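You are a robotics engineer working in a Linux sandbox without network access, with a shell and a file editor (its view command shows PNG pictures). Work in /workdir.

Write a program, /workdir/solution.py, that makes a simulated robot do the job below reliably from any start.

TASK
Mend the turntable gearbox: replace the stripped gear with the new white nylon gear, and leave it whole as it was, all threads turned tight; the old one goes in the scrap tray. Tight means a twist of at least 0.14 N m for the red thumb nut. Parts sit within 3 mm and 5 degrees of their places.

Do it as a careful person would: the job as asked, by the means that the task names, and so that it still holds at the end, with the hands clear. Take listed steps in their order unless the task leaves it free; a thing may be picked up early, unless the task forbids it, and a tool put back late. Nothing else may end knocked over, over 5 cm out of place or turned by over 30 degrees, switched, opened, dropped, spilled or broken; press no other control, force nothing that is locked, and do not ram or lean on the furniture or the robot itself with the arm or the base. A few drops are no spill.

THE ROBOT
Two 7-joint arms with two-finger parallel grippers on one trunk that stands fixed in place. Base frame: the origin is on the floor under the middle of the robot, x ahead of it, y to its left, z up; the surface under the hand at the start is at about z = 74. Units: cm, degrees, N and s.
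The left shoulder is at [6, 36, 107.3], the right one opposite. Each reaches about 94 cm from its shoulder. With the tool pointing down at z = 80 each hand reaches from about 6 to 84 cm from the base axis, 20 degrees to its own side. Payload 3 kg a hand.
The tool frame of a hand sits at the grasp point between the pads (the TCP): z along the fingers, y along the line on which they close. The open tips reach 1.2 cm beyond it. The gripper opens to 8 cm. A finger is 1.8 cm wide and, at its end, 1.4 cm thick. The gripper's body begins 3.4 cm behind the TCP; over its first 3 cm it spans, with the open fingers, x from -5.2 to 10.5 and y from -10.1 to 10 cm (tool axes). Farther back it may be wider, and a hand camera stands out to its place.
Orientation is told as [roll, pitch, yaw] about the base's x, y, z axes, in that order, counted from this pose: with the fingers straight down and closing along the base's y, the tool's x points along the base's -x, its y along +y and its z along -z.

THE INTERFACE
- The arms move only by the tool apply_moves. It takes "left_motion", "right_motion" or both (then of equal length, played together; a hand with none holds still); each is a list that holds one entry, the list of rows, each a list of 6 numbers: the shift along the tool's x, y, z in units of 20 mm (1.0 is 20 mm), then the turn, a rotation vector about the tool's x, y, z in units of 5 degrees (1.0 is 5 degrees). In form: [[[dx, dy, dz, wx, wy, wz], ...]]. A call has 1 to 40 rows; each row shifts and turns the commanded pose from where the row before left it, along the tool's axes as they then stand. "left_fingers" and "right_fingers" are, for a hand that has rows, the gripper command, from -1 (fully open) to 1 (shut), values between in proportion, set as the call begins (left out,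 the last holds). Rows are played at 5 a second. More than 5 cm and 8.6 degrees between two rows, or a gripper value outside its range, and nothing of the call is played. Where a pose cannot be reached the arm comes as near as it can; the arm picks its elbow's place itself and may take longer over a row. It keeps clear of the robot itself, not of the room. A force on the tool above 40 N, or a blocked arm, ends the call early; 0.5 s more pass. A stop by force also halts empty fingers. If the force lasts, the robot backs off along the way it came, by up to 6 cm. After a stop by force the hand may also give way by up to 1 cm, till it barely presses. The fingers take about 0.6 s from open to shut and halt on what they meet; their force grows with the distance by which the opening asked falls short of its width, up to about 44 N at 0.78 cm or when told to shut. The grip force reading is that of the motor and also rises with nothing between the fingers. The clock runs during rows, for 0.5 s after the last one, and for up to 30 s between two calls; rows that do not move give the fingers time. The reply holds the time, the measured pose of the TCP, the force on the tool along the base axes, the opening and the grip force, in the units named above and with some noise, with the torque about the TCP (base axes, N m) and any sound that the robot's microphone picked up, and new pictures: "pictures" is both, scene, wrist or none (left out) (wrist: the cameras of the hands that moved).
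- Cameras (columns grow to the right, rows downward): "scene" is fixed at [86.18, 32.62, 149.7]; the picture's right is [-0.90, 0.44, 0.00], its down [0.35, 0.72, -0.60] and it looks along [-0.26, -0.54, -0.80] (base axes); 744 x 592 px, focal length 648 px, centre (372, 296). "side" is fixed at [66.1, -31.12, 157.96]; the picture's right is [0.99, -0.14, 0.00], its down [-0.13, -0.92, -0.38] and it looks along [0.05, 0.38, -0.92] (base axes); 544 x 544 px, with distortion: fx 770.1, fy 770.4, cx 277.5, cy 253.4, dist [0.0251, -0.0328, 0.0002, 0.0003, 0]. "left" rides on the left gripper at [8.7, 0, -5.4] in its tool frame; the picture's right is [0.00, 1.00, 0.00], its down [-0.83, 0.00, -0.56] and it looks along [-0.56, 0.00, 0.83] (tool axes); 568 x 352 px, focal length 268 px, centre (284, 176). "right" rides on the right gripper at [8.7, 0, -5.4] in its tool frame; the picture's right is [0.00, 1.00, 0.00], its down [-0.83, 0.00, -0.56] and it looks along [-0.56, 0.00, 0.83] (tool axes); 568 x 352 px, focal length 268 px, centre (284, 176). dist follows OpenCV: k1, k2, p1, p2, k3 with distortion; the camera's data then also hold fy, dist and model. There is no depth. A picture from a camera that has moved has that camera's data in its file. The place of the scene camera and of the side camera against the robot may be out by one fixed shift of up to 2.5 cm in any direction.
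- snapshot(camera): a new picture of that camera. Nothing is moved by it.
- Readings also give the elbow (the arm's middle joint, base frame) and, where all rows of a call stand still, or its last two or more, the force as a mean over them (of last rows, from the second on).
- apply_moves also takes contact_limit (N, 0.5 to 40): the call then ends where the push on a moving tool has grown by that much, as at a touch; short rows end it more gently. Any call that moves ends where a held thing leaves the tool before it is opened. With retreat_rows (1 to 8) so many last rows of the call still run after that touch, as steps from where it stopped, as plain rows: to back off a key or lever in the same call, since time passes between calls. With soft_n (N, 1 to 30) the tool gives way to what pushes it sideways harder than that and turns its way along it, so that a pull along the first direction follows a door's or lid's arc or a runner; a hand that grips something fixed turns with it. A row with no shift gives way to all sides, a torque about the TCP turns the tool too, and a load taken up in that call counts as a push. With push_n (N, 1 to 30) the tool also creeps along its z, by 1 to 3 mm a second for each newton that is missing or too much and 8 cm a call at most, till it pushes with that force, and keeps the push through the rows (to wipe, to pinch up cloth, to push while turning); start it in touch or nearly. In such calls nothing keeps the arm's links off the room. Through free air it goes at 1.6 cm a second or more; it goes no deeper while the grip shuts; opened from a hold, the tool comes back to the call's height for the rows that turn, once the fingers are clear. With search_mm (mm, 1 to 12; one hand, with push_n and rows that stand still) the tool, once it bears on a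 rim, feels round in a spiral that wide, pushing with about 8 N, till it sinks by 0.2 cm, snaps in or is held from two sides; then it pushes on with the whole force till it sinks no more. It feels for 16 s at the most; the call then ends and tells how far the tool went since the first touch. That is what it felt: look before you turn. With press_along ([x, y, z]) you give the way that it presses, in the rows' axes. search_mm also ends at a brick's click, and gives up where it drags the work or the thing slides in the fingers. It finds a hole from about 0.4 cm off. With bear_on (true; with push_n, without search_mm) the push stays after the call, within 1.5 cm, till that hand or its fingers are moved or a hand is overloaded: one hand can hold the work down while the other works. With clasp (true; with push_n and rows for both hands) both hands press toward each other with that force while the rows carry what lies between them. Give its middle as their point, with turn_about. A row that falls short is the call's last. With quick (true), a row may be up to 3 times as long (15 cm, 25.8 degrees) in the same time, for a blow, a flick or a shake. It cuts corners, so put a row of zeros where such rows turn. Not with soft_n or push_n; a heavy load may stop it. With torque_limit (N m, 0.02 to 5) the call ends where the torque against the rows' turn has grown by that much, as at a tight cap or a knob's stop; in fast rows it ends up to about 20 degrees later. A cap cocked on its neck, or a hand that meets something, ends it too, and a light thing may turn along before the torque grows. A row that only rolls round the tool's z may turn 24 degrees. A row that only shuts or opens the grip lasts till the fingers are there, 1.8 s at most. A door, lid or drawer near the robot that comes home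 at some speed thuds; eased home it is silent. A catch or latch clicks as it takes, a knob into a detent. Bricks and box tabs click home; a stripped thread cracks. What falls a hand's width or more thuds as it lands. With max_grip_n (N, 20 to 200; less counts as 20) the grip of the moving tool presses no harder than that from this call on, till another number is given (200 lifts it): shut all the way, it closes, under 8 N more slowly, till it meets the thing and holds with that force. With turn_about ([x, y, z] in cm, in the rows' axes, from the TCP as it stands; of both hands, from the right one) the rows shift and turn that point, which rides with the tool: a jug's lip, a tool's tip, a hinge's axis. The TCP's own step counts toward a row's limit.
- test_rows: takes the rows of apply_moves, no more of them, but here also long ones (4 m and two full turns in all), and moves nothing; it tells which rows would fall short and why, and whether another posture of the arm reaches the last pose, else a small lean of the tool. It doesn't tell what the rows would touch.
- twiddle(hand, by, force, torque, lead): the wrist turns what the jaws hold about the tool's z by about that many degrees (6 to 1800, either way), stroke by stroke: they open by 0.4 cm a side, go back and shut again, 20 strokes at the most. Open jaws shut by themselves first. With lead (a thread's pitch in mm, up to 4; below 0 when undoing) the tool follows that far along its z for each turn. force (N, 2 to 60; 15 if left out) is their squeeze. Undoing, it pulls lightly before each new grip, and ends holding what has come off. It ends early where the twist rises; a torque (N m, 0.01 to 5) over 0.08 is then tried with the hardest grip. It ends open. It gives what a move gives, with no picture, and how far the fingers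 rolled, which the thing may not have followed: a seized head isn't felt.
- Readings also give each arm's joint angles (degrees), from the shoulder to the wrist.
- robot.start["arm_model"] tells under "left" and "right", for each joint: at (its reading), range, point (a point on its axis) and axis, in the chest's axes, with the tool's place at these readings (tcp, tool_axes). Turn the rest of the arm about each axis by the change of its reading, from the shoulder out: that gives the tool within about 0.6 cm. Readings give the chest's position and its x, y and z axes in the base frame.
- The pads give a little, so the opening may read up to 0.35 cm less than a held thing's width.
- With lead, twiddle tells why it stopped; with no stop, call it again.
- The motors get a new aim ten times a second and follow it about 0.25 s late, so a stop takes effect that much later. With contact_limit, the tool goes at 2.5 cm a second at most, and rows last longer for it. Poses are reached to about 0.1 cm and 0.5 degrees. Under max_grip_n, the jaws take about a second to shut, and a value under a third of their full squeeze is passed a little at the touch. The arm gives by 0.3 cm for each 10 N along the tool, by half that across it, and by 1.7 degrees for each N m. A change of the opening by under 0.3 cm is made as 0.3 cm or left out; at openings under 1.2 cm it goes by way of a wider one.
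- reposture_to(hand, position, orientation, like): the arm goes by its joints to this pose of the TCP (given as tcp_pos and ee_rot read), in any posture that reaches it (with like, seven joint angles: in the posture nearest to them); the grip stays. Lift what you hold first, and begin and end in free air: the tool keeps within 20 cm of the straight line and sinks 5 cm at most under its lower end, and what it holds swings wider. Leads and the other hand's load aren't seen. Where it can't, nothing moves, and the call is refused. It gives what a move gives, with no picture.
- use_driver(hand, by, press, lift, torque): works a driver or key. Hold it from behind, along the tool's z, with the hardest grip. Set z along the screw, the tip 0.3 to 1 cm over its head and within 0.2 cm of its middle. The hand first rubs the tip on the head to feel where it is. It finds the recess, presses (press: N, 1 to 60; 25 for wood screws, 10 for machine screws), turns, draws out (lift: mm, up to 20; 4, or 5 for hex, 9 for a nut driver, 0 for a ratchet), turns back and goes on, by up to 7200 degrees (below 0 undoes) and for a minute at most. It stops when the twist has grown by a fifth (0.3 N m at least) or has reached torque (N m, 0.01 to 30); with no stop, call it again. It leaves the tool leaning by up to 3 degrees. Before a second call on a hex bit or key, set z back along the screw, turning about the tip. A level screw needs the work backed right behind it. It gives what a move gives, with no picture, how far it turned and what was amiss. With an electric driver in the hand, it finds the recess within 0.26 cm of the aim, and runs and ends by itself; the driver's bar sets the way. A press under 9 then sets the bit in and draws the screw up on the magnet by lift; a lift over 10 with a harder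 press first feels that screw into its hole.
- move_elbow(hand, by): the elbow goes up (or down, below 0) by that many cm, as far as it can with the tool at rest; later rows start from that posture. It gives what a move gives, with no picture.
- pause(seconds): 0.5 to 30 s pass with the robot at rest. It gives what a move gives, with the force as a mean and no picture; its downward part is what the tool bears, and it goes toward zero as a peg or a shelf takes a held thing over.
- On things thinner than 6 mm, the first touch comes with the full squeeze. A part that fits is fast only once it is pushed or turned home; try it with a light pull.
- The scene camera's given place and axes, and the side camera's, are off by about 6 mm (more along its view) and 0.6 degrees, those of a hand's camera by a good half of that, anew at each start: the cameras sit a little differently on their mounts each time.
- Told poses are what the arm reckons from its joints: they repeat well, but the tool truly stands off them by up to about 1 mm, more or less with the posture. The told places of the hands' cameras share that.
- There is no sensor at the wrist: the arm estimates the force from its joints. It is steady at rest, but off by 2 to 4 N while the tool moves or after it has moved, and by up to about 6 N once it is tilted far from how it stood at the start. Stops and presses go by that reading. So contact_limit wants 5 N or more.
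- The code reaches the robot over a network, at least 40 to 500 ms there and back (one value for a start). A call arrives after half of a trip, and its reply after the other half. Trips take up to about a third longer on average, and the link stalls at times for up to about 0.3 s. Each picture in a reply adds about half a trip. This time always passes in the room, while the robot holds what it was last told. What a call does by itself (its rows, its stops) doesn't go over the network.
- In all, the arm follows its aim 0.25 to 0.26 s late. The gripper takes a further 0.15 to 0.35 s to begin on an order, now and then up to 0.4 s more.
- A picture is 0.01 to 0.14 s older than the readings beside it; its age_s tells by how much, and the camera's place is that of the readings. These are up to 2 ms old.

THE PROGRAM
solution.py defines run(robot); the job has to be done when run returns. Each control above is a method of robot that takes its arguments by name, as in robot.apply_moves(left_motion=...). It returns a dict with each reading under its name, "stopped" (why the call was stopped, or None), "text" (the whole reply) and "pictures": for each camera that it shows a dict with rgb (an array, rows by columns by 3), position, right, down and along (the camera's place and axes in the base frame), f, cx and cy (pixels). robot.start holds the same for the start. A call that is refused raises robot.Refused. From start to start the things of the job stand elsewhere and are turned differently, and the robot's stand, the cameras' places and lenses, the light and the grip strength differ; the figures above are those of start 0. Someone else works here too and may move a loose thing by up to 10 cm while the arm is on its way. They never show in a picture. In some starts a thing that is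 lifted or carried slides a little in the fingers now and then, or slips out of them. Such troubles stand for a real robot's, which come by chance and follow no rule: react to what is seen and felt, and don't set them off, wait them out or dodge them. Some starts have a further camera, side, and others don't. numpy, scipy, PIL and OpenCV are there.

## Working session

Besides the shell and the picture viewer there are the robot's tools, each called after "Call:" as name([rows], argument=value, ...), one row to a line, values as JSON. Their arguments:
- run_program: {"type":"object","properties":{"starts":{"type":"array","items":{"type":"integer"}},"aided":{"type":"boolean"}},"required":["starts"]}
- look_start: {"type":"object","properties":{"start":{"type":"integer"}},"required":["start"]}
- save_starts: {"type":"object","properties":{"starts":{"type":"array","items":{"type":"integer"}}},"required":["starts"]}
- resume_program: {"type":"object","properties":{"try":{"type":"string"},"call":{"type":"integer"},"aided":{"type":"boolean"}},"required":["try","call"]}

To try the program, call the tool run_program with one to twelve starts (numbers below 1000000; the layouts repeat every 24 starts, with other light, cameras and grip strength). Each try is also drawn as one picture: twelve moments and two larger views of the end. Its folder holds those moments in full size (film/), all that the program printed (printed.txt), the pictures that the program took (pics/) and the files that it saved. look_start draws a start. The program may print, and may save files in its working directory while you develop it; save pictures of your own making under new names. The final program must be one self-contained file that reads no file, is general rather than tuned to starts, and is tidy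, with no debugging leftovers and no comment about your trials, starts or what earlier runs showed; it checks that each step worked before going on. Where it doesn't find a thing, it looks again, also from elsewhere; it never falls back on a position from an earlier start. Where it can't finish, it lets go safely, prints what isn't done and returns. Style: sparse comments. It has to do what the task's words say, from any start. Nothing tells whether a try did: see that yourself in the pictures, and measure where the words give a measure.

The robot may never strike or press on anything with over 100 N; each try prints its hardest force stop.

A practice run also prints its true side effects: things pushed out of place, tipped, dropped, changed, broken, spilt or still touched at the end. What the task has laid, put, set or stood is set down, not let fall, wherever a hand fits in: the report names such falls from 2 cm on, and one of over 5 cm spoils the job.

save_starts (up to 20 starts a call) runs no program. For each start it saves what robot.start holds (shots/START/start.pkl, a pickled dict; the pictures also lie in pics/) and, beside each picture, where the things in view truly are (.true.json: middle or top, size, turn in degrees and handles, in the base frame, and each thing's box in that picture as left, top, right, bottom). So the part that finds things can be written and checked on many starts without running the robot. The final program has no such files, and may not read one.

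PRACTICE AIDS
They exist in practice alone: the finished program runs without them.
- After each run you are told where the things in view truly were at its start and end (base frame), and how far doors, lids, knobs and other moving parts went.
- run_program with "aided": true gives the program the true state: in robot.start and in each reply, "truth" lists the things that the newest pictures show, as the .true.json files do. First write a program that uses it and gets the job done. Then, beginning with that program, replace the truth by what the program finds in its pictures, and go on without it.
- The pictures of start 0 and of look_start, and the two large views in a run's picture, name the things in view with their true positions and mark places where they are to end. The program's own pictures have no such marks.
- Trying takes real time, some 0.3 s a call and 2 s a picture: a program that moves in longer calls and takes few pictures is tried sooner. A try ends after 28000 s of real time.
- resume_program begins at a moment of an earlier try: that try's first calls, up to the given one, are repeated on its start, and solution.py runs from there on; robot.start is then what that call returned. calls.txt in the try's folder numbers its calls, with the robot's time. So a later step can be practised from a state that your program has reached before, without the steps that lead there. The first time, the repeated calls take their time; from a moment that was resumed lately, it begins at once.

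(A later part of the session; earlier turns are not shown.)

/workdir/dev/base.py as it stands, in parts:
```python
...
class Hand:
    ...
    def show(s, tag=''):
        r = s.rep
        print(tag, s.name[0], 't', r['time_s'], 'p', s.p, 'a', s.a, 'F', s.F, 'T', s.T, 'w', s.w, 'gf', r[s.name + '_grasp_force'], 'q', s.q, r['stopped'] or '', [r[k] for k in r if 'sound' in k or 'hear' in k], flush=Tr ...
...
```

Call:
run_program(starts=[16,17,18,19,20,21,22,23,10,25,26,27], aided=true)

```text
start 16: the program ran to its end; ended at 1141 s after 610 calls; force stops 0; side effects: none; picture: runs/028_start16/film.png
truly, at the start (base frame, cm): gearbox case middle [77.0, 1.0, 77.4], turned 1.0 degrees; brass gear middle [74.0, -0.9, 78.4], turned 1.0 degrees; white nylon gear middle [79.5, 18.7, 75.0], turned 2.0 degrees; black gear middle [80.7, -0.8, 78.4], turned 1.0 degrees; gearbox cover middle [77.0, -0.8, 79.8], turned 1.0 degrees; red thumb nut middle [69.8, -1.0, 80.9], turned 1.0 degrees; red thumb nut middle [84.2, -0.7, 80.9], turned 1.0 degrees; stripped gear middle [77.3, -0.8, 78.4], turned 1.0 degrees; scrap tray top [68.5, -14.5, 74.4], turned -104.0 degrees; orange t-shirt middle [76.5, -31.5, 76.6], its own corners (two of the hem, then the upper outer ends) [[77.9, -21.6, 74.2], [70.8, -36.6, 74.2], [73.5, -37.6, 75.6], [82.7, -26.9, 74.1]], the middle of its top edge [74.1, -43.8, 74.8], 20% lying open; scrap tray middle [68.5, -14.5, 75.4], turned -104.0 degrees; blue t-shirt middle [74.5, 33.4, 76.6], its own corners (two of the hem, then the upper outer ends) [[65.7, 38.1, 74.2], [77.3, 26.3, 74.2], [79.2, 28.5, 75.6], [72.3, 40.8, 74.1]], the middle of its top edge [85.2, 27.0, 74.8], 20% lying open
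truly, at the end (base frame, cm): gearbox case middle [68.4, -0.2, 77.4], turned 1.0 degrees; brass gear middle [65.5, -2.0, 78.4], turned 2.0 degrees; white nylon gear middle [68.8, -2.0, 78.4], turned -82.0 degrees; black gear middle [72.2, -1.9, 78.4], turned 2.0 degrees; gearbox cover middle [68.4, -1.9, 79.8], turned 1.0 degrees; red thumb nut middle [58.0, -10.9, 75.1], turned 53.0 degrees; red thumb nut middle [61.1, 11.6, 74.8], turned 175.0 degrees; stripped gear middle [68.6, -14.6, 75.4], turned 71.0 degrees; scrap tray top [68.5, -14.5, 74.4], turned -104.0 degrees; blue t-shirt middle [74.5, 33.4, 76.6], its own corners (two of the hem, then the upper outer ends) [[65.7, 38.1, 74.2], [77.3, 26.3, 74.2], [79.2, 28.5, 75.6], [72.3, 40.8, 74.1]], the middle of its top edge [85.2, 27.0, 74.8], 20% lying open; orange t-shirt middle [76.5, -31.5, 76.6], its own corners (two of the hem, then the upper outer ends) [[77.9, -21.6, 74.2], [70.8, -36.6, 74.2], [73.5, -37.6, 75.6], [82.7, -26.9, 74.1]], the middle of its top edge [74.1, -43.8, 74.8], 20% lying open; scrap tray middle [68.5, -14.5, 75.4], turned -104.0 degrees; folded teal t-shirt middle [73.4, 58.1, 77.1], turned -89.0 degrees; folded teal t-shirt middle [73.7, 57.3, 75.0], turned -91.0 degrees
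T#166 set_down: the first nut slipped out of the right hand
T#196 sight: the first nut is not where it was
T#509 start_nut: the first nut does not catch its thread
T#522 sight: the first nut is not where it was
Stopped because the first nut is not where it was. Not done: put the first nut on tight, put the second nut on tight, put the gearbox back in its place.

start 17: the program ran to its end; ended at 570 s after 304 calls; force stops 0; side effects: none; picture: runs/028_start17/film.png
truly, at the start (base frame, cm): gearbox case middle [69.1, -2.1, 77.4], turned 11.0 degrees; brass gear middle [66.5, -4.4, 78.4], turned 11.0 degrees; white nylon gear middle [74.4, 13.9, 75.0], turned -16.0 degrees; black gear middle [73.1, -3.1, 78.4], turned 11.0 degrees; gearbox cover middle [69.5, -3.8, 79.8], turned 11.0 degrees; red thumb nut middle [62.4, -5.2, 80.9], turned 11.0 degrees; red thumb nut middle [76.5, -2.5, 80.9], turned 11.0 degrees; stripped gear middle [69.8, -3.8, 78.4], turned 11.0 degrees; scrap tray top [69.9, -17.2, 74.4], turned -79.0 degrees; orange t-shirt middle [76.5, -36.5, 76.6], its own corners (two of the hem, then the upper outer ends) [[77.9, -26.6, 74.2], [70.8, -41.6, 74.2], [73.5, -42.6, 75.6], [82.7, -31.9, 74.1]], the middle of its top edge [74.1, -48.8, 74.8], 20% lying open; scrap tray middle [69.9, -17.2, 75.4], turned -79.0 degrees; blue t-shirt middle [74.5, 28.4, 76.6], its own corners (two of the hem, then the upper outer ends) [[65.7, 33.1, 74.2], [77.3, 21.3, 74.2], [79.2, 23.5, 75.6], [72.3, 35.8, 74.1]], the middle of its top edge [85.2, 22.0, 74.8], 20% lying open
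truly, at the end (base frame, cm): gearbox case middle [69.2, -2.0, 77.4], turned 11.0 degrees; brass gear middle [66.6, -4.3, 78.4], turned 11.0 degrees; white nylon gear middle [74.4, 13.9, 75.0], turned -16.0 degrees; black gear middle [73.2, -3.1, 78.4], turned 11.0 degrees; gearbox cover middle [69.5, -3.8, 79.8], turned 11.0 degrees; red thumb nut middle [62.0, 9.8, 74.8], turned -162.0 degrees; red thumb nut middle [67.9, -9.5, 74.8], turned -66.0 degrees; stripped gear middle [69.8, -3.7, 78.4], turned 11.0 degrees; scrap tray top [69.9, -17.2, 74.4], turned -79.0 degrees; blue t-shirt middle [74.5, 28.4, 76.6], its own corners (two of the hem, then the upper outer ends) [[65.7, 33.1, 74.2], [77.3, 21.3, 74.2], [79.2, 23.5, 75.6], [72.3, 35.8, 74.1]], the middle of its top edge [85.2, 22.0, 74.8], 20% lying open; orange t-shirt middle [76.5, -36.5, 76.6], its own corners (two of the hem, then the upper outer ends) [[77.9, -26.6, 74.2], [70.8, -41.6, 74.2], [73.5, -42.6, 75.6], [82.7, -31.9, 74.1]], the middle of its top edge [74.1, -48.8, 74.8], 20% lying open; scrap tray middle [69.9, -17.2, 75.4], turned -79.0 degrees; folded teal t-shirt middle [73.4, 53.1, 77.1], turned -89.0 degrees; folded teal t-shirt middle [73.7, 52.3, 75.0], turned -91.0 degrees
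T#187 set_down: the second nut slipped out of the right hand
T#216 sight: the second nut is not where it was
T#245 sight: the second nut is not where it was
T#274 sight: the second nut is not where it was
Stopped because the second nut is not where it was. Not done: take the second nut off, fetch the new gear, take the cover off, put the stripped gear in the tray, fit the new gear, put the cover on, put the first nut on tight, put the second nut on tight, put the gearbox back in its place.

start 18: the program ran to its end; ended at 1172 s after 556 calls; force stops 0; side effects: none; picture: runs/028_start18/film.png
truly, at the start (base frame, cm): gearbox case middle [67.0, -4.8, 77.4], turned -5.0 degrees; brass gear middle [63.8, -6.3, 78.4], turned -5.0 degrees; white nylon gear middle [74.1, 14.4, 75.0], turned 2.0 degrees; black gear middle [70.5, -6.9, 78.4], turned -5.0 degrees; gearbox cover middle [66.8, -6.6, 79.8], turned -5.0 degrees; red thumb nut middle [59.7, -6.0, 80.9], turned -5.0 degrees; red thumb nut middle [74.0, -7.2, 80.9], turned -5.0 degrees; stripped gear middle [67.1, -6.6, 78.4], turned -5.0 degrees; scrap tray top [71.7, -20.4, 74.4], turned -95.0 degrees; scrap tray middle [71.7, -20.4, 75.4], turned -95.0 degrees; orange t-shirt middle [76.5, -36.5, 76.6], its own corners (two of the hem, then the upper outer ends) [[77.9, -26.6, 74.2], [70.8, -41.6, 74.2], [73.5, -42.6, 75.6], [82.7, -31.9, 74.1]], the middle of its top edge [74.1, -48.8, 74.8], 20% lying open; blue t-shirt middle [74.5, 28.4, 76.6], its own corners (two of the hem, then the upper outer ends) [[65.7, 33.1, 74.2], [77.3, 21.3, 74.2], [79.2, 23.5, 75.6], [72.3, 35.8, 74.1]], the middle of its top edge [85.2, 22.0, 74.8], 20% lying open
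truly, at the end (base frame, cm): gearbox case middle [67.0, -4.9, 77.4], turned -5.0 degrees; brass gear middle [63.9, -6.4, 78.4], turned -5.0 degrees; white nylon gear middle [67.2, -6.7, 78.4], turned -115.0 degrees; black gear middle [70.6, -7.0, 78.4], turned -5.0 degrees; gearbox cover middle [66.9, -6.7, 79.8], turned -5.0 degrees; red thumb nut middle [59.7, -6.1, 80.9], turned -156.0 degrees; red thumb nut middle [74.1, -7.3, 80.9], turned -31.0 degrees; stripped gear middle [71.6, -20.4, 75.4], turned -46.0 degrees; scrap tray top [71.7, -20.4, 74.4], turned -95.0 degrees; blue t-shirt middle [74.5, 28.4, 76.6], its own corners (two of the hem, then the upper outer ends) [[65.7, 33.1, 74.2], [77.3, 21.3, 74.2], [79.2, 23.5, 75.6], [72.3, 35.8, 74.1]], the middle of its top edge [85.2, 22.0, 74.8], 20% lying open; orange t-shirt middle [76.5, -36.5, 76.6], its own corners (two of the hem, then the upper outer ends) [[77.9, -26.6, 74.2], [70.8, -41.6, 74.2], [73.5, -42.6, 75.6], [82.7, -31.9, 74.1]], the middle of its top edge [74.1, -48.8, 74.8], 20% lying open; scrap tray middle [71.7, -20.4, 75.4], turned -95.0 degrees; folded teal t-shirt middle [73.4, 53.1, 77.1], turned -89.0 degrees; folded teal t-shirt middle [73.7, 52.3, 75.0], turned -91.0 degrees
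T#227 set_down: the new gear slipped out of the left hand

start 19: the program ran to its end; ended at 1330 s after 877 calls; force stops 0; side effects: none; picture: runs/028_start19/film.png
truly, at the start (base frame, cm): gearbox case middle [69.9, -3.9, 77.4], turned 23.0 degrees; brass gear middle [67.8, -6.7, 78.4], turned 23.0 degrees; white nylon gear middle [72.6, 8.4, 75.0], turned -33.0 degrees; black gear middle [74.0, -4.1, 78.4], turned 23.0 degrees; gearbox cover middle [70.5, -5.6, 79.8], turned 23.0 degrees; red thumb nut middle [63.9, -8.3, 80.9], turned 23.0 degrees; red thumb nut middle [77.2, -2.8, 80.9], turned 23.0 degrees; stripped gear middle [70.8, -5.4, 78.4], turned 23.0 degrees; scrap tray top [68.3, -20.2, 74.4], turned -82.0 degrees; scrap tray middle [68.3, -20.2, 75.4], turned -82.0 degrees; orange t-shirt middle [76.5, -36.5, 76.6], its own corners (two of the hem, then the upper outer ends) [[77.9, -26.6, 74.2], [70.8, -41.6, 74.2], [73.5, -42.6, 75.6], [82.7, -31.9, 74.1]], the middle of its top edge [74.1, -48.8, 74.8], 20% lying open; blue t-shirt middle [74.5, 28.4, 76.6], its own corners (two of the hem, then the upper outer ends) [[65.7, 33.1, 74.2], [77.3, 21.3, 74.2], [79.2, 23.5, 75.6], [72.3, 35.8, 74.1]], the middle of its top edge [85.2, 22.0, 74.8], 20% lying open; rack jaw middle [88.5, 7.5, 76.5], turned 165.0 degrees
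truly, at the end (base frame, cm): gearbox case middle [69.7, -4.0, 77.4], turned 22.0 degrees; brass gear middle [67.5, -6.8, 78.4], turned 22.0 degrees; white nylon gear middle [61.4, 13.7, 75.0], turned -77.0 degrees; black gear middle [73.7, -4.3, 78.4], turned 22.0 degrees; gearbox cover middle [65.8, 11.5, 75.6], turned -28.0 degrees; red thumb nut middle [78.0, -13.1, 74.8], turned -166.0 degrees; red thumb nut middle [64.4, 6.3, 74.8], turned 32.0 degrees; stripped gear middle [70.6, -5.6, 78.4], turned 16.0 degrees; scrap tray top [68.3, -20.2, 74.4], turned -82.0 degrees; scrap tray middle [68.3, -20.2, 75.4], turned -82.0 degrees; blue t-shirt middle [74.5, 28.4, 76.6], its own corners (two of the hem, then the upper outer ends) [[65.7, 33.1, 74.2], [77.3, 21.3, 74.2], [79.2, 23.5, 75.6], [72.3, 35.8, 74.1]], the middle of its top edge [85.2, 22.0, 74.8], 20% lying open; orange t-shirt middle [76.5, -36.5, 76.6], its own corners (two of the hem, then the upper outer ends) [[77.9, -26.6, 74.2], [70.8, -41.6, 74.2], [73.5, -42.6, 75.6], [82.7, -31.9, 74.1]], the middle of its top edge [74.1, -48.8, 74.8], 20% lying open; folded teal t-shirt middle [73.4, 53.1, 77.1], turned -89.0 degrees; folded teal t-shirt middle [73.7, 52.3, 75.0], turned -91.0 degrees
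T#250 take_cover_off: the cover slipped out of the left hand
T#389 bring: the cover is not to be found
T#404 lift_off: the left hand missed the cover
T#544 bring: the cover is not to be found
Stopped because the left hand missed the cover. Not done: take the cover off, put the stripped gear in the tray, fit the new gear, put the cover on, put the first nut on tight, put the second nut on tight, put the gearbox back in its place.

start 20: the program ran to its end; ended at 557 s after 284 calls; force stops 0; side effects: none; picture: runs/028_start20/film.png
truly, at the start (base frame, cm): gearbox case middle [75.2, -5.2, 77.4], turned -1.0 degrees; brass gear middle [72.2, -7.0, 78.4], turned -1.0 degrees; white nylon gear middle [76.3, 6.0, 75.0], turned 8.0 degrees; black gear middle [78.9, -7.1, 78.4], turned -1.0 degrees; gearbox cover middle [75.2, -7.0, 79.8], turned -1.0 degrees; red thumb nut middle [68.0, -6.9, 80.9], turned -1.0 degrees; red thumb nut middle [82.4, -7.2, 80.9], turned -1.0 degrees; stripped gear middle [75.5, -7.0, 78.4], turned -1.0 degrees; scrap tray top [83.3, -20.8, 74.4], turned -100.0 degrees; blue t-shirt middle [79.5, 23.4, 76.6], its own corners (two of the hem, then the upper outer ends) [[70.7, 28.1, 74.2], [82.3, 16.3, 74.2], [84.2, 18.5, 75.6], [77.3, 30.8, 74.1]], the middle of its top edge [90.2, 17.0, 74.8], 20% lying open; orange t-shirt middle [81.5, -41.5, 76.6], its own corners (two of the hem, then the upper outer ends) [[82.9, -31.6, 74.2], [75.8, -46.6, 74.2], [78.5, -47.6, 75.6], [87.7, -36.9, 74.1]], the middle of its top edge [79.1, -53.8, 74.8], 20% lying open; scrap tray middle [83.3, -20.8, 75.4], turned -100.0 degrees; folded teal t-shirt middle [78.4, 48.1, 77.1], turned -89.0 degrees; folded teal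 t-shirt middle [78.7, 47.3, 75.0], turned -91.0 degrees
truly, at the end (base frame, cm): gearbox case middle [70.5, -5.1, 77.4], turned -1.0 degrees; brass gear middle [67.4, -6.9, 78.4], turned -1.0 degrees; white nylon gear middle [69.5, 5.5, 75.0], turned -110.0 degrees; black gear middle [74.1, -7.0, 78.4], turned -1.0 degrees; gearbox cover middle [70.4, -6.9, 79.8], turned -1.0 degrees; red thumb nut middle [71.9, -20.5, 74.8], turned -86.0 degrees; red thumb nut middle [66.0, -15.9, 74.8], turned -102.0 degrees; stripped gear middle [70.7, -6.9, 78.4], turned -1.0 degrees; scrap tray top [83.3, -20.8, 74.4], turned -100.0 degrees; orange t-shirt middle [81.5, -41.5, 76.6], its own corners (two of the hem, then the upper outer ends) [[82.9, -31.6, 74.2], [75.8, -46.6, 74.2], [78.5, -47.6, 75.6], [87.7, -36.9, 74.1]], the middle of its top edge [79.1, -53.8, 74.8], 20% lying open; scrap tray middle [83.3, -20.8, 75.4], turned -100.0 degrees; folded teal t-shirt middle [78.4, 48.1, 77.1], turned -89.0 degrees; blue t-shirt middle [79.5, 23.4, 76.6], its own corners (two of the hem, then the upper outer ends) [[70.7, 28.1, 74.2], [82.3, 16.3, 74.2], [84.2, 18.5, 75.6], [77.3, 30.8, 74.1]], the middle of its top edge [90.2, 17.0, 74.8], 20% lying open; folded teal t-shirt middle [78.7, 47.3, 75.0], turned -91.0 degrees
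T#249 pick: the new gear has been moved
T#268 set_down: the right hand fell short of its aim
T#270 set_down: the right hand fell short of its aim
T#272 set_down: the right hand fell short of its aim
Stopped because the right hand fell short of its aim. Not done: fetch the new gear, take the cover off, put the stripped gear in the tray, fit the new gear, put the cover on, put the first nut on tight, put the second nut on tight, put the gearbox back in its place.

start 21: the program ran to its end; ended at 1290 s after 865 calls; force stops 0; side effects: none; picture: runs/028_start21/film.png
truly, at the start (base frame, cm): gearbox case middle [66.1, 0.9, 77.4], turned 21.0 degrees; brass gear middle [63.9, -1.8, 78.4], turned 21.0 degrees; white nylon gear middle [73.5, 14.5, 75.0], turned -22.0 degrees; black gear middle [70.2, 0.5, 78.4], turned 21.0 degrees; gearbox cover middle [66.7, -0.8, 79.8], turned 21.0 degrees; red thumb nut middle [59.9, -3.3, 80.9], turned 21.0 degrees; red thumb nut middle [73.4, 1.7, 80.9], turned 21.0 degrees; stripped gear middle [67.0, -0.7, 78.4], turned 21.0 degrees; scrap tray top [68.2, -17.2, 74.4], turned -72.0 degrees; scrap tray middle [68.2, -17.2, 75.4], turned -72.0 degrees; blue t-shirt middle [74.5, 33.4, 76.6], its own corners (two of the hem, then the upper outer ends) [[65.7, 38.1, 74.2], [77.3, 26.3, 74.2], [79.2, 28.5, 75.6], [72.3, 40.8, 74.1]], the middle of its top edge [85.2, 27.0, 74.8], 20% lying open; orange t-shirt middle [76.5, -31.5, 76.6], its own corners (two of the hem, then the upper outer ends) [[77.9, -21.6, 74.2], [70.8, -36.6, 74.2], [73.5, -37.6, 75.6], [82.7, -26.9, 74.1]], the middle of its top edge [74.1, -43.8, 74.8], 20% lying open; folded teal t-shirt middle [73.4, 58.1, 77.1], turned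 -89.0 degrees; folded teal t-shirt middle [73.7, 57.3, 75.0], turned -91.0 degrees; rack jaw middle [88.5, 12.5, 76.5], turned 165.0 degrees
truly, at the end (base frame, cm): gearbox case middle [66.0, 0.9, 77.4], turned 20.0 degrees; brass gear middle [63.8, -1.8, 78.4], turned 20.0 degrees; white nylon gear middle [59.1, 15.7, 75.0], turned -138.0 degrees; black gear middle [70.1, 0.5, 78.4], turned 20.0 degrees; gearbox cover middle [61.9, 20.5, 74.3], turned -48.0 degrees; red thumb nut middle [77.1, -8.1, 74.8], turned -69.0 degrees; red thumb nut middle [60.7, 9.8, 74.8], turned -73.0 degrees; stripped gear middle [66.9, -0.6, 78.4], turned 19.0 degrees; scrap tray top [68.2, -17.2, 74.4], turned -72.0 degrees; blue t-shirt middle [74.5, 33.4, 76.6], its own corners (two of the hem, then the upper outer ends) [[65.7, 38.1, 74.2], [77.3, 26.3, 74.2], [79.2, 28.5, 75.6], [72.3, 40.8, 74.1]], the middle of its top edge [85.2, 27.0, 74.8], 20% lying open; scrap tray middle [68.2, -17.2, 75.4], turned -72.0 degrees; orange t-shirt middle [76.5, -31.5, 76.6], its own corners (two of the hem, then the upper outer ends) [[77.9, -21.6, 74.2], [70.8, -36.6, 74.2], [73.5, -37.6, 75.6], [82.7, -26.9, 74.1]], the middle of its top edge [74.1, -43.8, 74.8], 20% lying open; folded teal t-shirt middle [73.4, 58.1, 77.1], turned -89.0 degrees; folded teal t-shirt middle [73.7, 57.3, 75.0], turned -91.0 degrees
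T#237 take_cover_off: the cover slipped out of the left hand
T#376 bring: the cover is not to be found
T#393 lift_off: the left hand missed the cover
T#533 bring: the cover is not to be found
Stopped because the left hand missed the cover. Not done: take the cover off, put the stripped gear in the tray, fit the new gear, put the cover on, put the first nut on tight, put the second nut on tight, put the gearbox back in its place.

start 22: the program ran to its end; ended at 1306 s after 775 calls; force stops 0; side effects: drive nut on the floor; picture: runs/028_start22/film.png
truly, at the start (base frame, cm): gearbox case middle [68.4, -9.1, 77.4], turned 5.0 degrees; brass gear middle [65.6, -11.1, 78.4], turned 5.0 degrees; white nylon gear middle [74.3, 6.4, 75.0], turned -11.0 degrees; black gear middle [72.2, -10.6, 78.4], turned 5.0 degrees; gearbox cover middle [68.5, -10.9, 79.8], turned 5.0 degrees; red thumb nut middle [61.4, -11.5, 80.9], turned 5.0 degrees; red thumb nut middle [75.7, -10.3, 80.9], turned 5.0 degrees; stripped gear middle [68.8, -10.9, 78.4], turned 5.0 degrees; scrap tray top [68.9, -28.2, 74.4], turned -97.0 degrees; blue t-shirt middle [74.5, 23.4, 76.6], its own corners (two of the hem, then the upper outer ends) [[65.7, 28.1, 74.2], [77.3, 16.3, 74.2], [79.2, 18.5, 75.6], [72.3, 30.8, 74.1]], the middle of its top edge [85.2, 17.0, 74.8], 20% lying open; scrap tray middle [68.9, -28.2, 75.4], turned -97.0 degrees; folded teal t-shirt middle [73.4, 48.1, 77.1], turned -89.0 degrees; folded teal t-shirt middle [73.7, 47.3, 75.0], turned -91.0 degrees; rack jaw middle [88.5, 2.5, 76.5], turned 165.0 degrees
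truly, at the end (base frame, cm): gearbox case middle [68.2, -9.1, 77.4], turned 5.0 degrees; brass gear middle [65.4, -11.2, 78.4], turned 5.0 degrees; white nylon gear middle [74.3, 6.4, 75.0], turned -11.0 degrees; black gear middle [72.0, -10.6, 78.4], turned 5.0 degrees; gearbox cover middle [68.4, -10.9, 79.8], turned 5.0 degrees; red thumb nut middle [35.9, -8.0, 1.1], turned -149.0 degrees; red thumb nut middle [75.6, -10.3, 80.9], turned 5.0 degrees; stripped gear middle [68.7, -10.9, 78.4], turned 5.0 degrees; scrap tray top [68.9, -28.2, 74.4], turned -97.0 degrees; scrap tray middle [68.9, -28.2, 75.4], turned -97.0 degrees; folded teal t-shirt middle [73.4, 48.1, 77.1], turned -89.0 degrees; orange t-shirt middle [76.5, -41.5, 76.6], its own corners (two of the hem, then the upper outer ends) [[77.9, -31.6, 74.2], [70.8, -46.6, 74.2], [73.5, -47.6, 75.6], [82.7, -36.9, 74.1]], the middle of its top edge [74.1, -53.8, 74.8], 20% lying open; blue t-shirt middle [74.5, 23.4, 76.6], its own corners (two of the hem, then the upper outer ends) [[65.7, 28.1, 74.2], [77.3, 16.3, 74.2], [79.2, 18.5, 75.6], [72.3, 30.8, 74.1]], the middle of its top edge [85.2, 17.0, 74.8], 20% lying open; folded teal t-shirt middle [73.7, 47.3, 75.0], turned -91.0 degrees
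T#116 set_down: the first nut slipped out of the right hand
T#256 bring: the first nut is not to be found
T#276 lift_off: the right hand missed the first nut
T#417 bring: the first nut is not to be found
Stopped because the right hand missed the first nut. Not done: take the first nut off, take the second nut off, fetch the new gear, take the cover off, put the stripped gear in the tray, fit the new gear, put the cover on, put the first nut on tight, put the second nut on tight, put the gearbox back in its place.

start 23: the program ran to its end; ended at 967 s after 596 calls; force stops 0; side effects: drive stripped was dropped, not set down; picture: runs/028_start23/film.png
truly, at the start (base frame, cm): gearbox case middle [65.4, 5.2, 77.4], turned 10.0 degrees; brass gear middle [62.7, 2.9, 78.4], turned 10.0 degrees; white nylon gear middle [75.1, 23.8, 75.0], turned -16.0 degrees; black gear middle [69.3, 4.1, 78.4], turned 10.0 degrees; gearbox cover middle [65.7, 3.4, 79.8], turned 10.0 degrees; red thumb nut middle [58.6, 2.1, 80.9], turned 10.0 degrees; red thumb nut middle [72.8, 4.8, 80.9], turned 10.0 degrees; stripped gear middle [66.0, 3.5, 78.4], turned 10.0 degrees; scrap tray top [68.1, -12.4, 74.4], turned -89.0 degrees; blue t-shirt middle [74.5, 38.4, 76.6], its own corners (two of the hem, then the upper outer ends) [[65.7, 43.1, 74.2], [77.3, 31.3, 74.2], [79.2, 33.5, 75.6], [72.3, 45.8, 74.1]], the middle of its top edge [85.2, 32.0, 74.8], 20% lying open; scrap tray middle [68.1, -12.4, 75.4], turned -89.0 degrees; orange t-shirt middle [76.5, -26.5, 76.6], its own corners (two of the hem, then the upper outer ends) [[77.9, -16.6, 74.2], [70.8, -31.6, 74.2], [73.5, -32.6, 75.6], [82.7, -21.9, 74.1]], the middle of its top edge [74.1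, -38.8, 74.8], 20% lying open; rack jaw middle [88.5, 17.5, 76.5], turned 165.0 degrees
truly, at the end (base frame, cm): gearbox case middle [65.5, 5.2, 77.4], turned 11.0 degrees; brass gear middle [62.9, 2.9, 78.4], turned 11.0 degrees; white nylon gear middle [59.7, -11.6, 75.0], turned -100.0 degrees; black gear middle [69.4, 4.2, 78.4], turned 11.0 degrees; gearbox cover middle [78.9, 19.8, 74.3], turned 60.0 degrees; red thumb nut middle [65.8, 14.0, 74.8], turned -108.0 degrees; red thumb nut middle [61.3, 18.4, 74.8], turned -63.0 degrees; stripped gear middle [68.1, -4.4, 75.2], turned 167.0 degrees; scrap tray top [68.1, -12.6, 74.4], turned -88.0 degrees; blue t-shirt middle [74.5, 38.4, 76.6], its own corners (two of the hem, then the upper outer ends) [[65.7, 43.1, 74.2], [77.3, 31.3, 74.2], [79.2, 33.5, 75.6], [72.3, 45.8, 74.1]], the middle of its top edge [85.2, 32.0, 74.8], 20% lying open; orange t-shirt middle [76.5, -26.5, 76.6], its own corners (two of the hem, then the upper outer ends) [[77.9, -16.6, 74.2], [70.8, -31.6, 74.2], [73.5, -32.6, 75.6], [82.7, -21.9, 74.1]], the middle of its top edge [74.1, -38.8, 74.8], 20% lying open; scrap tray middle [68.1, -12.6, 75.4], turned -88.0 degrees; folded teal t-shirt middle [73.4, 63.1, 77.1], turned -89.0 degrees; folded teal t-shirt middle [73.7, 62.3, 75.0], turned -91.0 degrees
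T#255 sight_tray: the stripped gear slipped out of the right hand
T#323 bring: the stripped gear is not to be found
T#336 lift_off: the right hand missed the stripped gear
T#410 bring: the stripped gear is not to be found
Stopped because the right hand missed the stripped gear. Not done: put the stripped gear in the tray, fit the new gear, put the cover on, put the first nut on tight, put the second nut on tight, put the gearbox back in its place.

start 10: the program ran to its end; ended at 1176 s after 589 calls; force stops 0; side effects: none; picture: runs/028_start10/film.png
truly, at the start (base frame, cm): gearbox case middle [74.3, -4.9, 77.4], turned 0.0 degrees; brass gear middle [71.3, -6.7, 78.4], turned 0.0 degrees; white nylon gear middle [81.1, 8.6, 75.0], turned 1.0 degrees; black gear middle [78.0, -6.7, 78.4], turned 0.0 degrees; gearbox cover middle [74.3, -6.7, 79.8], turned 0.0 degrees; red thumb nut middle [67.1, -6.7, 80.9], turned 0.0 degrees; red thumb nut middle [81.5, -6.7, 80.9], turned 0.0 degrees; stripped gear middle [74.6, -6.7, 78.4], turned 0.0 degrees; scrap tray top [75.3, -18.1, 74.4], turned -96.0 degrees; blue t-shirt middle [79.5, 28.4, 76.6], its own corners (two of the hem, then the upper outer ends) [[70.7, 33.1, 74.2], [82.3, 21.3, 74.2], [84.2, 23.5, 75.6], [77.3, 35.8, 74.1]], the middle of its top edge [90.2, 22.0, 74.8], 20% lying open; rack jaw middle [93.5, 7.5, 76.5], turned 165.0 degrees; scrap tray middle [75.3, -18.1, 75.4], turned -96.0 degrees
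truly, at the end (base frame, cm): gearbox case middle [74.3, -4.9, 77.4], turned 0.0 degrees; brass gear middle [71.3, -6.7, 78.4], turned 1.0 degrees; white nylon gear middle [74.6, -6.7, 78.4], turned -120.0 degrees; black gear middle [78.0, -6.6, 78.4], turned 0.0 degrees; gearbox cover middle [74.3, -6.7, 79.8], turned 0.0 degrees; red thumb nut middle [67.1, -6.7, 80.9], turned -27.0 degrees; red thumb nut middle [81.5, -6.6, 80.9], turned -30.0 degrees; stripped gear middle [75.2, -18.1, 75.4], turned 74.0 degrees; scrap tray top [75.3, -18.1, 74.4], turned -96.0 degrees; blue t-shirt middle [79.5, 28.4, 76.6], its own corners (two of the hem, then the upper outer ends) [[70.7, 33.1, 74.2], [82.3, 21.3, 74.2], [84.2, 23.5, 75.6], [77.3, 35.8, 74.1]], the middle of its top edge [90.2, 22.0, 74.8], 20% lying open; scrap tray middle [75.3, -18.1, 75.4], turned -96.0 degrees; orange t-shirt middle [81.5, -36.5, 76.6], its own corners (two of the hem, then the upper outer ends) [[82.9, -26.6, 74.2], [75.8, -41.6, 74.2], [78.5, -42.6, 75.6], [87.7, -31.9, 74.1]], the middle of its top edge [79.1, -48.8, 74.8], 20% lying open; folded teal t-shirt middle [78.4, 53.1, 77.1], turned -89.0 degrees; folded teal t-shirt middle [78.7, 52.3, 75.0], turned -91.0 degrees
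T#261 pick: the left hand missed the new gear

start 25: the program ran to its end; ended at 1167 s after 533 calls; force stops 0; side effects: none; picture: runs/028_start25/film.png
truly, at the start (base frame, cm): gearbox case middle [66.6, -4.0, 77.4], turned -15.0 degrees; brass gear middle [63.2, -5.0, 78.4], turned -15.0 degrees; white nylon gear middle [78.6, 9.5, 75.0], turned 0.0 degrees; black gear middle [69.7, -6.7, 78.4], turned -15.0 degrees; gearbox cover middle [66.1, -5.8, 79.8], turned -15.0 degrees; red thumb nut middle [59.2, -3.9, 80.9], turned -15.0 degrees; red thumb nut middle [73.1, -7.6, 80.9], turned -15.0 degrees; stripped gear middle [66.4, -5.8, 78.4], turned -15.0 degrees; scrap tray top [71.9, -18.5, 74.4], turned -88.0 degrees; blue t-shirt middle [74.5, 28.4, 76.6], its own corners (two of the hem, then the upper outer ends) [[65.7, 33.1, 74.2], [77.3, 21.3, 74.2], [79.2, 23.5, 75.6], [72.3, 35.8, 74.1]], the middle of its top edge [85.2, 22.0, 74.8], 20% lying open; scrap tray middle [71.9, -18.5, 75.4], turned -88.0 degrees; orange t-shirt middle [76.5, -36.5, 76.6], its own corners (two of the hem, then the upper outer ends) [[77.9, -26.6, 74.2], [70.8, -41.6, 74.2], [73.5, -42.6, 75.6], [82.7, -31.9, 74.1]], the middle of its top edge [74.1, -48.8, 74.8], 20% lying open
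truly, at the end (base frame, cm): gearbox case middle [66.6, -4.0, 77.4], turned -15.0 degrees; brass gear middle [63.2, -4.9, 78.4], turned -14.0 degrees; white nylon gear middle [66.4, -5.8, 78.4], turned -106.0 degrees; black gear middle [69.6, -6.6, 78.4], turned -15.0 degrees; gearbox cover middle [66.0, -5.7, 79.8], turned -15.0 degrees; red thumb nut middle [59.1, -3.9, 80.9], turned -41.0 degrees; red thumb nut middle [73.0, -7.6, 80.9], turned -26.0 degrees; stripped gear middle [71.6, -18.3, 75.4], turned 68.0 degrees; scrap tray top [71.9, -18.5, 74.4], turned -88.0 degrees; blue t-shirt middle [74.5, 28.4, 76.6], its own corners (two of the hem, then the upper outer ends) [[65.7, 33.1, 74.2], [77.3, 21.3, 74.2], [79.2, 23.5, 75.6], [72.3, 35.8, 74.1]], the middle of its top edge [85.2, 22.0, 74.8], 20% lying open; orange t-shirt middle [76.5, -36.5, 76.6], its own corners (two of the hem, then the upper outer ends) [[77.9, -26.6, 74.2], [70.8, -41.6, 74.2], [73.5, -42.6, 75.6], [82.7, -31.9, 74.1]], the middle of its top edge [74.1, -48.8, 74.8], 20% lying open; folded teal t-shirt middle [73.4, 53.1, 77.1], turned -89.0 degrees; scrap tray middle [71.9, -18.5, 75.4], turned -88.0 degrees; folded teal t-shirt middle [73.7, 52.3, 75.0], turned -91.0 degrees

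start 26: the program ran to its end; ended at 1036 s after 506 calls; force stops 0; side effects: none; picture: runs/028_start26/film.png
truly, at the start (base frame, cm): gearbox case middle [66.8, -0.7, 77.4], turned -14.0 degrees; brass gear middle [63.4, -1.7, 78.4], turned -14.0 degrees; white nylon gear middle [75.5, 11.2, 75.0], turned 19.0 degrees; black gear middle [70.0, -3.3, 78.4], turned -14.0 degrees; gearbox cover middle [66.4, -2.5, 79.8], turned -14.0 degrees; red thumb nut middle [59.4, -0.8, 80.9], turned -14.0 degrees; red thumb nut middle [73.4, -4.1, 80.9], turned -14.0 degrees; stripped gear middle [66.7, -2.5, 78.4], turned -14.0 degrees; scrap tray top [70.7, -14.8, 74.4], turned 15.0 degrees; orange t-shirt middle [76.5, -36.5, 76.6], its own corners (two of the hem, then the upper outer ends) [[77.9, -26.6, 74.2], [70.8, -41.6, 74.2], [73.5, -42.6, 75.6], [82.7, -31.9, 74.1]], the middle of its top edge [74.1, -48.8, 74.8], 20% lying open; scrap tray middle [70.7, -14.8, 75.4], turned 15.0 degrees; blue t-shirt middle [74.5, 28.4, 76.6], its own corners (two of the hem, then the upper outer ends) [[65.7, 33.1, 74.2], [77.3, 21.3, 74.2], [79.2, 23.5, 75.6], [72.3, 35.8, 74.1]], the middle of its top edge [85.2, 22.0, 74.8], 20% lying open
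truly, at the end (base frame, cm): gearbox case middle [66.8, -0.6, 77.4], turned -14.0 degrees; brass gear middle [63.5, -1.6, 78.4], turned -14.0 degrees; white nylon gear middle [66.7, -2.4, 78.4], turned 157.0 degrees; black gear middle [70.0, -3.2, 78.4], turned -14.0 degrees; gearbox cover middle [66.4, -2.4, 79.8], turned -14.0 degrees; red thumb nut middle [59.4, -0.7, 80.9], turned -164.0 degrees; red thumb nut middle [73.4, -4.1, 80.9], turned -43.0 degrees; stripped gear middle [70.7, -14.5, 75.4], turned 93.0 degrees; scrap tray top [70.7, -14.8, 74.4], turned 15.0 degrees; folded teal t-shirt middle [73.4, 53.1, 77.1], turned -89.0 degrees; orange t-shirt middle [76.5, -36.5, 76.6], its own corners (two of the hem, then the upper outer ends) [[77.9, -26.6, 74.2], [70.8, -41.6, 74.2], [73.5, -42.6, 75.6], [82.7, -31.9, 74.1]], the middle of its top edge [74.1, -48.8, 74.8], 20% lying open; blue t-shirt middle [74.5, 28.4, 76.6], its own corners (two of the hem, then the upper outer ends) [[65.7, 33.1, 74.2], [77.3, 21.3, 74.2], [79.2, 23.5, 75.6], [72.3, 35.8, 74.1]], the middle of its top edge [85.2, 22.0, 74.8], 20% lying open; folded teal t-shirt middle [73.7, 52.3, 75.0], turned -91.0 degrees; scrap tray middle [70.7, -14.8, 75.4], turned 15.0 degrees
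T#210 pick: the new gear has been moved

start 27: the program ran to its end; ended at 953 s after 509 calls; force stops 0; side effects: none; picture: runs/028_start27/film.png
truly, at the start (base frame, cm): gearbox case middle [62.1, 3.8, 77.4], turned 58.0 degrees; brass gear middle [62.1, 0.3, 78.4], turned 58.0 degrees; white nylon gear middle [77.9, 7.6, 75.0], turned 14.0 degrees; black gear middle [65.6, 6.0, 78.4], turned 58.0 degrees; gearbox cover middle [63.7, 2.8, 79.8], turned 58.0 degrees; red thumb nut middle [59.9, -3.3, 80.9], turned 58.0 degrees; red thumb nut middle [67.5, 9.0, 80.9], turned 58.0 degrees; stripped gear middle [63.8, 3.1, 78.4], turned 58.0 degrees; scrap tray top [71.8, -16.4, 74.4], turned -21.0 degrees; blue t-shirt middle [74.5, 28.4, 76.6], its own corners (two of the hem, then the upper outer ends) [[65.7, 33.1, 74.2], [77.3, 21.3, 74.2], [79.2, 23.5, 75.6], [72.3, 35.8, 74.1]], the middle of its top edge [85.2, 22.0, 74.8], 20% lying open; scrap tray middle [71.8, -16.4, 75.4], turned -21.0 degrees; folded teal t-shirt middle [73.4, 53.1, 77.1], turned -89.0 degrees; orange t-shirt middle [76.5, -36.5, 76.6], its own corners (two of the hem, then the upper outer ends) [[77.9, -26.6, 74.2], [70.8, -41.6, 74.2], [73.5, -42.6, 75.6], [82.7, -31.9, 74.1]], the middle of its top edge [74.1, -48.8, 74.8], 20% lying open; folded teal t-shirt middle [73.7, 52.3, 75.0], turned -91.0 degrees; rack jaw middle [88.5, 7.5, 76.5], turned 165.0 degrees
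truly, at the end (base frame, cm): gearbox case middle [62.1, 3.8, 77.4], turned 58.0 degrees; brass gear middle [62.0, 0.3, 78.4], turned 58.0 degrees; white nylon gear middle [63.8, 3.1, 78.4], turned -91.0 degrees; black gear middle [65.6, 6.0, 78.4], turned 58.0 degrees; gearbox cover middle [63.6, 2.8, 79.8], turned 58.0 degrees; red thumb nut middle [59.8, -3.2, 80.9], turned 26.0 degrees; red thumb nut middle [67.4, 9.0, 80.9], turned 23.0 degrees; stripped gear middle [71.9, -16.2, 75.4], turned -29.0 degrees; scrap tray top [71.8, -16.4, 74.4], turned -21.0 degrees; blue t-shirt middle [74.5, 28.4, 76.6], its own corners (two of the hem, then the upper outer ends) [[65.7, 33.1, 74.2], [77.3, 21.3, 74.2], [79.2, 23.5, 75.6], [72.3, 35.8, 74.1]], the middle of its top edge [85.2, 22.0, 74.8], 20% lying open; orange t-shirt middle [76.5, -36.5, 76.6], its own corners (two of the hem, then the upper outer ends) [[77.9, -26.6, 74.2], [70.8, -41.6, 74.2], [73.5, -42.6, 75.6], [82.7, -31.9, 74.1]], the middle of its top edge [74.1, -48.8, 74.8], 20% lying open; scrap tray middle [71.8, -16.4, 75.4], turned -21.0 degrees; folded teal t-shirt middle [73.4, 53.1, 77.1], turned -89.0 degrees; folded teal t-shirt middle [73.7, 52.3, 75.0], turned -91.0 degrees
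```

```bash
cd /workdir; cat > dev/show.sh <<'E'
#!/bin/sh
# show.sh run from to
awk -v a=$2 -v b=$3 '{ if (match($0,/^ *#[0-9]+/)) { n=substr($0,RSTART,RLENGTH); sub(/ *#/,"",n); n+=0 } if (n>=a && n<=b) print }' runs/$1/log.txt | grep -vE "^ *(fit |> identify|> sight|< locate|> stroke)" | sed -E 's/^ *//; s/F \[([^,]*), ([^,]*), ([^]]*)\]/F \1 \2 \3/; s/stopped in row ([0-9]*) \([a-z]* hand\): /STOP \1 /; s/the force on the tool changed by as much.*/contact/; s/ +/ /g' | cut -c1-${4:-135}
E
chmod +x dev/show.sh; dev/show.sh 028_start10 248 262; echo; dev/show.sh 028_start20 243 269; echo;  dev/show.sh 028_start26 205 213
```

```text
#248 PIC 39 left 
< identify [81.08 8.52 74. 1.09 0. 0. ] 
< sight [ 81.08 8.52 76.3 54.92 -18.26 0. ] 
#249 420 l [81.1, 8.46, 85.57] [-0.2, -18.1, 55.0] F 0.0 -0.5 1.1 w 2.81 0.0 
#250 424 l [81.0, 8.38, 78.65] [-0.2, -18.1, 55.0] F -0.8 0.2 0.1 w 2.81 0.0 contact_limit=10.00 
#252 PIC 40 left white(74.5, 12.9, 75.0, 0.0, 0)
#253 426 l [81.02, 8.42, 76.69] [-0.2, -18.1, 55.0] F -1.0 -1.4 1.8 w 2.81 0.1 contact_limit=10.00 
#254 427 l [81.04, 8.43, 76.49] [-0.2, -18.1, 55.0] F -0.3 -1.1 0.8 w 2.81 0.1 
#255 428 l [81.04, 8.43, 76.34] [-0.2, -18.1, 55.0] F -0.1 -1.2 1.3 w 2.81 0.0 
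#256 430 l [81.03, 8.46, 76.31] [-0.2, -18.1, 55.0] F -1.0 -0.7 0.4 w 2.81 0.1 
#257 431 l [81.13, 8.53, 76.35] [0.3, -18.7, 54.8] F -1.0 -0.2 1.5 w 2.81 0.0 
#258 432 l [81.08, 8.49, 76.26] [0.4, -18.2, 54.8] F -0.3 -1.8 1.1 w 2.81 0.1 
#259 433 l [81.06, 8.54, 76.35] [-0.2, -18.2, 54.9] F 1.0 -1.7 0.9 w 2.81 0.1 
#260 434 l [81.07, 8.55, 76.35] [-0.2, -18.2, 54.9] F 1.2 -1.7 0.8 w 0.0 32.9 max_grip_n=40.00 fingers=1.00 
#261 436 l [81.07, 8.55, 76.35] [-0.2, -18.2, 54.9] F 1.0 -1.6 0.9 w 2.81 0.1 fingers=0.30 
TROUBLE pick the left hand missed the new gear
> back_off
#262 439 l [81.04, 8.55, 85.48] [-0.2, -18.1, 55.0] F 0.2 -0.2 0.4 w 2.81 0.1 
> bring new gear right
> search new gear
< search True 
> pick left new gear

#243 472 l [76.15, 6.25, 85.62] [-0.1, 0.2, 67.0] F 0.5 1.3 1.6 w 2.76 0.1 fingers=0.30 
#245 PIC 39 left 
< identify [76.32 6. 74. -2.2 0. 0. ] 
< sight [76.32 6. 76.3 66.96 -0. 0. ] 
#246 475 l [76.36, 6.1, 85.63] [-0.1, 0.2, 66.9] F -0.2 1.8 0.8 w 2.76 0.0 
#247 479 l [76.42, 6.07, 78.6] [-0.1, 0.2, 67.0] F -1.2 -0.7 3.6 w 2.76 0.1 contact_limit=10.00 
#249 PIC 40 left white(81.9, 2.1, 75.0, 6.0, 0)
< identify [82. 2.07 74. -4.28 0. 0. ] 
TROUBLE pick the new gear has been moved
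> back_off
#250 483 l [76.38, 6.1, 85.68] [-0.1, 0.2, 67.0] F 0.6 -1.1 0.5 w 2.76 0.0 
> bring new gear right
> search new gear
< search True 
> pick right new gear
#251 489 l [48.0, 34.05, 98.0] [0.0, -0.1, -20.0] F 1.2 -2.0 1.4 w 2.76 0.1 
#252 497 r [81.9, 1.98, 85.52] [-0.2, 21.9, -153.6] F 0.5 -2.9 1.8 w 2.77 0.0 fingers=0.30 
#254 PIC 41 right 
< identify [81.87 2.24 74. -4.17 0. 0. ] 
< sight [ 81.87 2.24 76.3 206.61 22.08 0. ] 
#255 500 r [81.81, 2.22, 85.52] [-0.2, 21.9, -153.6] F 1.4 -4.2 0.7 w 2.77 0.0 
#256 504 r [81.76, 2.18, 78.58] [-0.2, 22.0, -153.6] F 1.4 -2.4 1.2 w 2.77 0.1 contact_limit=10.00 
#258 PIC 42 right 
#259 507 r [81.75, 2.18, 76.68] [-0.2, 22.0, -153.6] F 1.1 -1.3 3.0 w 2.77 0.2 contact_limit=10.00 
#260 508 r [81.75, 2.19, 76.37] [-0.2, 21.9, -153.6] F 0.6 -4.1 1.6 w 2.77 0.0 
#261 510 r [81.79, 2.24, 76.32] [0.4, 22.1, -153.4] F 0.8 -2.5 2.2 w 2.77 0.3 
#262 511 r [81.91, 2.19, 76.38] [-0.1, 22.4, -153.2] F 1.2 -1.1 1.2 w 2.77 0.1 
#263 512 r [81.86, 2.2, 76.26] [-0.1, 22.4, -153.2] F 2.2 -2.5 1.5 w 2.77 0.1 
#264 514 r [81.86, 2.2, 76.27] [0.1, 21.9, -153.2] F 1.3 -3.3 1.7 w 2.77 0.0 
#265 515 r [81.87, 2.2, 76.28] [0.1, 21.9, -153.7] F 1.3 -2.9 1.6 w 1.42 43.8 max_grip_n=40.00 fingers=1.00 
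> free_place [ 70.43 -6.86 74. 179.32 0. 0. ] new gear [[right,22.08],[right,0.00]]
< free_place [65.93 8.14 74. 0. 0. 0. ] 
> set_down right [65.93 8.14 74. 0. 0. 0. ] [arr,arr]
#266 518 r [81.83, 2.26, 85.53] [0.1, 21.9, -153.7] F 1.6 -2.6 2.1 w 1.42 44.0 
#267 522 r [71.61, 5.8, 85.49] [-0.1, 22.0, 104.0] F 3.3 -1.9 -0.1 w 1.42 43.9 
#268 524 r [71.55, 5.84, 85.52] [0.0, 22.1, 103.9] F 3.6 -1.4 -0.8 w 1.42 44.4 
TROUBLE set_down the right hand fell short of its aim
> back_off
> bring new gear right
> free_place [ 70.43 -6.86 74. 179.32 0. 0. ] new gear [[right,22.10],[right,0.00]]
< free_place [65.93 8.14 74. 0. 0. 0. ] 
> set_down right [65.93 8.14 74. 0. 0. 0. ] [arr,arr]
#269 526 r [70.39, 5.86, 85.49] [-0.2, 21.8, 96.5] F 2.0 -1.3 0.1 w 1.42 44.3 

#206 PIC 27 left 
< identify [75.48 11.18 74. -0.48 0. 0. ] 
< sight [75.48 11.18 76.3 70.36 -0. 0. ] 
#207 392 l [75.4, 11.14, 85.69] [-0.2, -0.1, 70.0] F -0.9 -2.7 0.2 w 2.77 0.0 
#208 396 l [75.44, 11.12, 78.69] [-0.2, -0.1, 70.0] F 0.5 -2.2 0.1 w 2.77 0.0 contact_limit=10.00 
#210 PIC 28 left white(69.3, 8.5, 75.0, 24.0, 0)
< identify [69.28 8.44 74. 3.83 0. 0. ] 
TROUBLE pick the new gear has been moved
> back_off
#211 400 l [75.46, 11.15, 85.71] [-0.2, -0.1, 70.1] F -0.2 -2.6 -0.2 w 2.77 0.0 
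> bring new gear right
> search new gear
< search True 
> take_cover_off
> fetch left cover
> lift_off left cover 0.00 2.00
> locate left
#212 407 l [66.14, -2.37, 86.14] [0.3, 0.3, -104.1] F 0.9 0.0 0.2 w 2.77 0.0 
```

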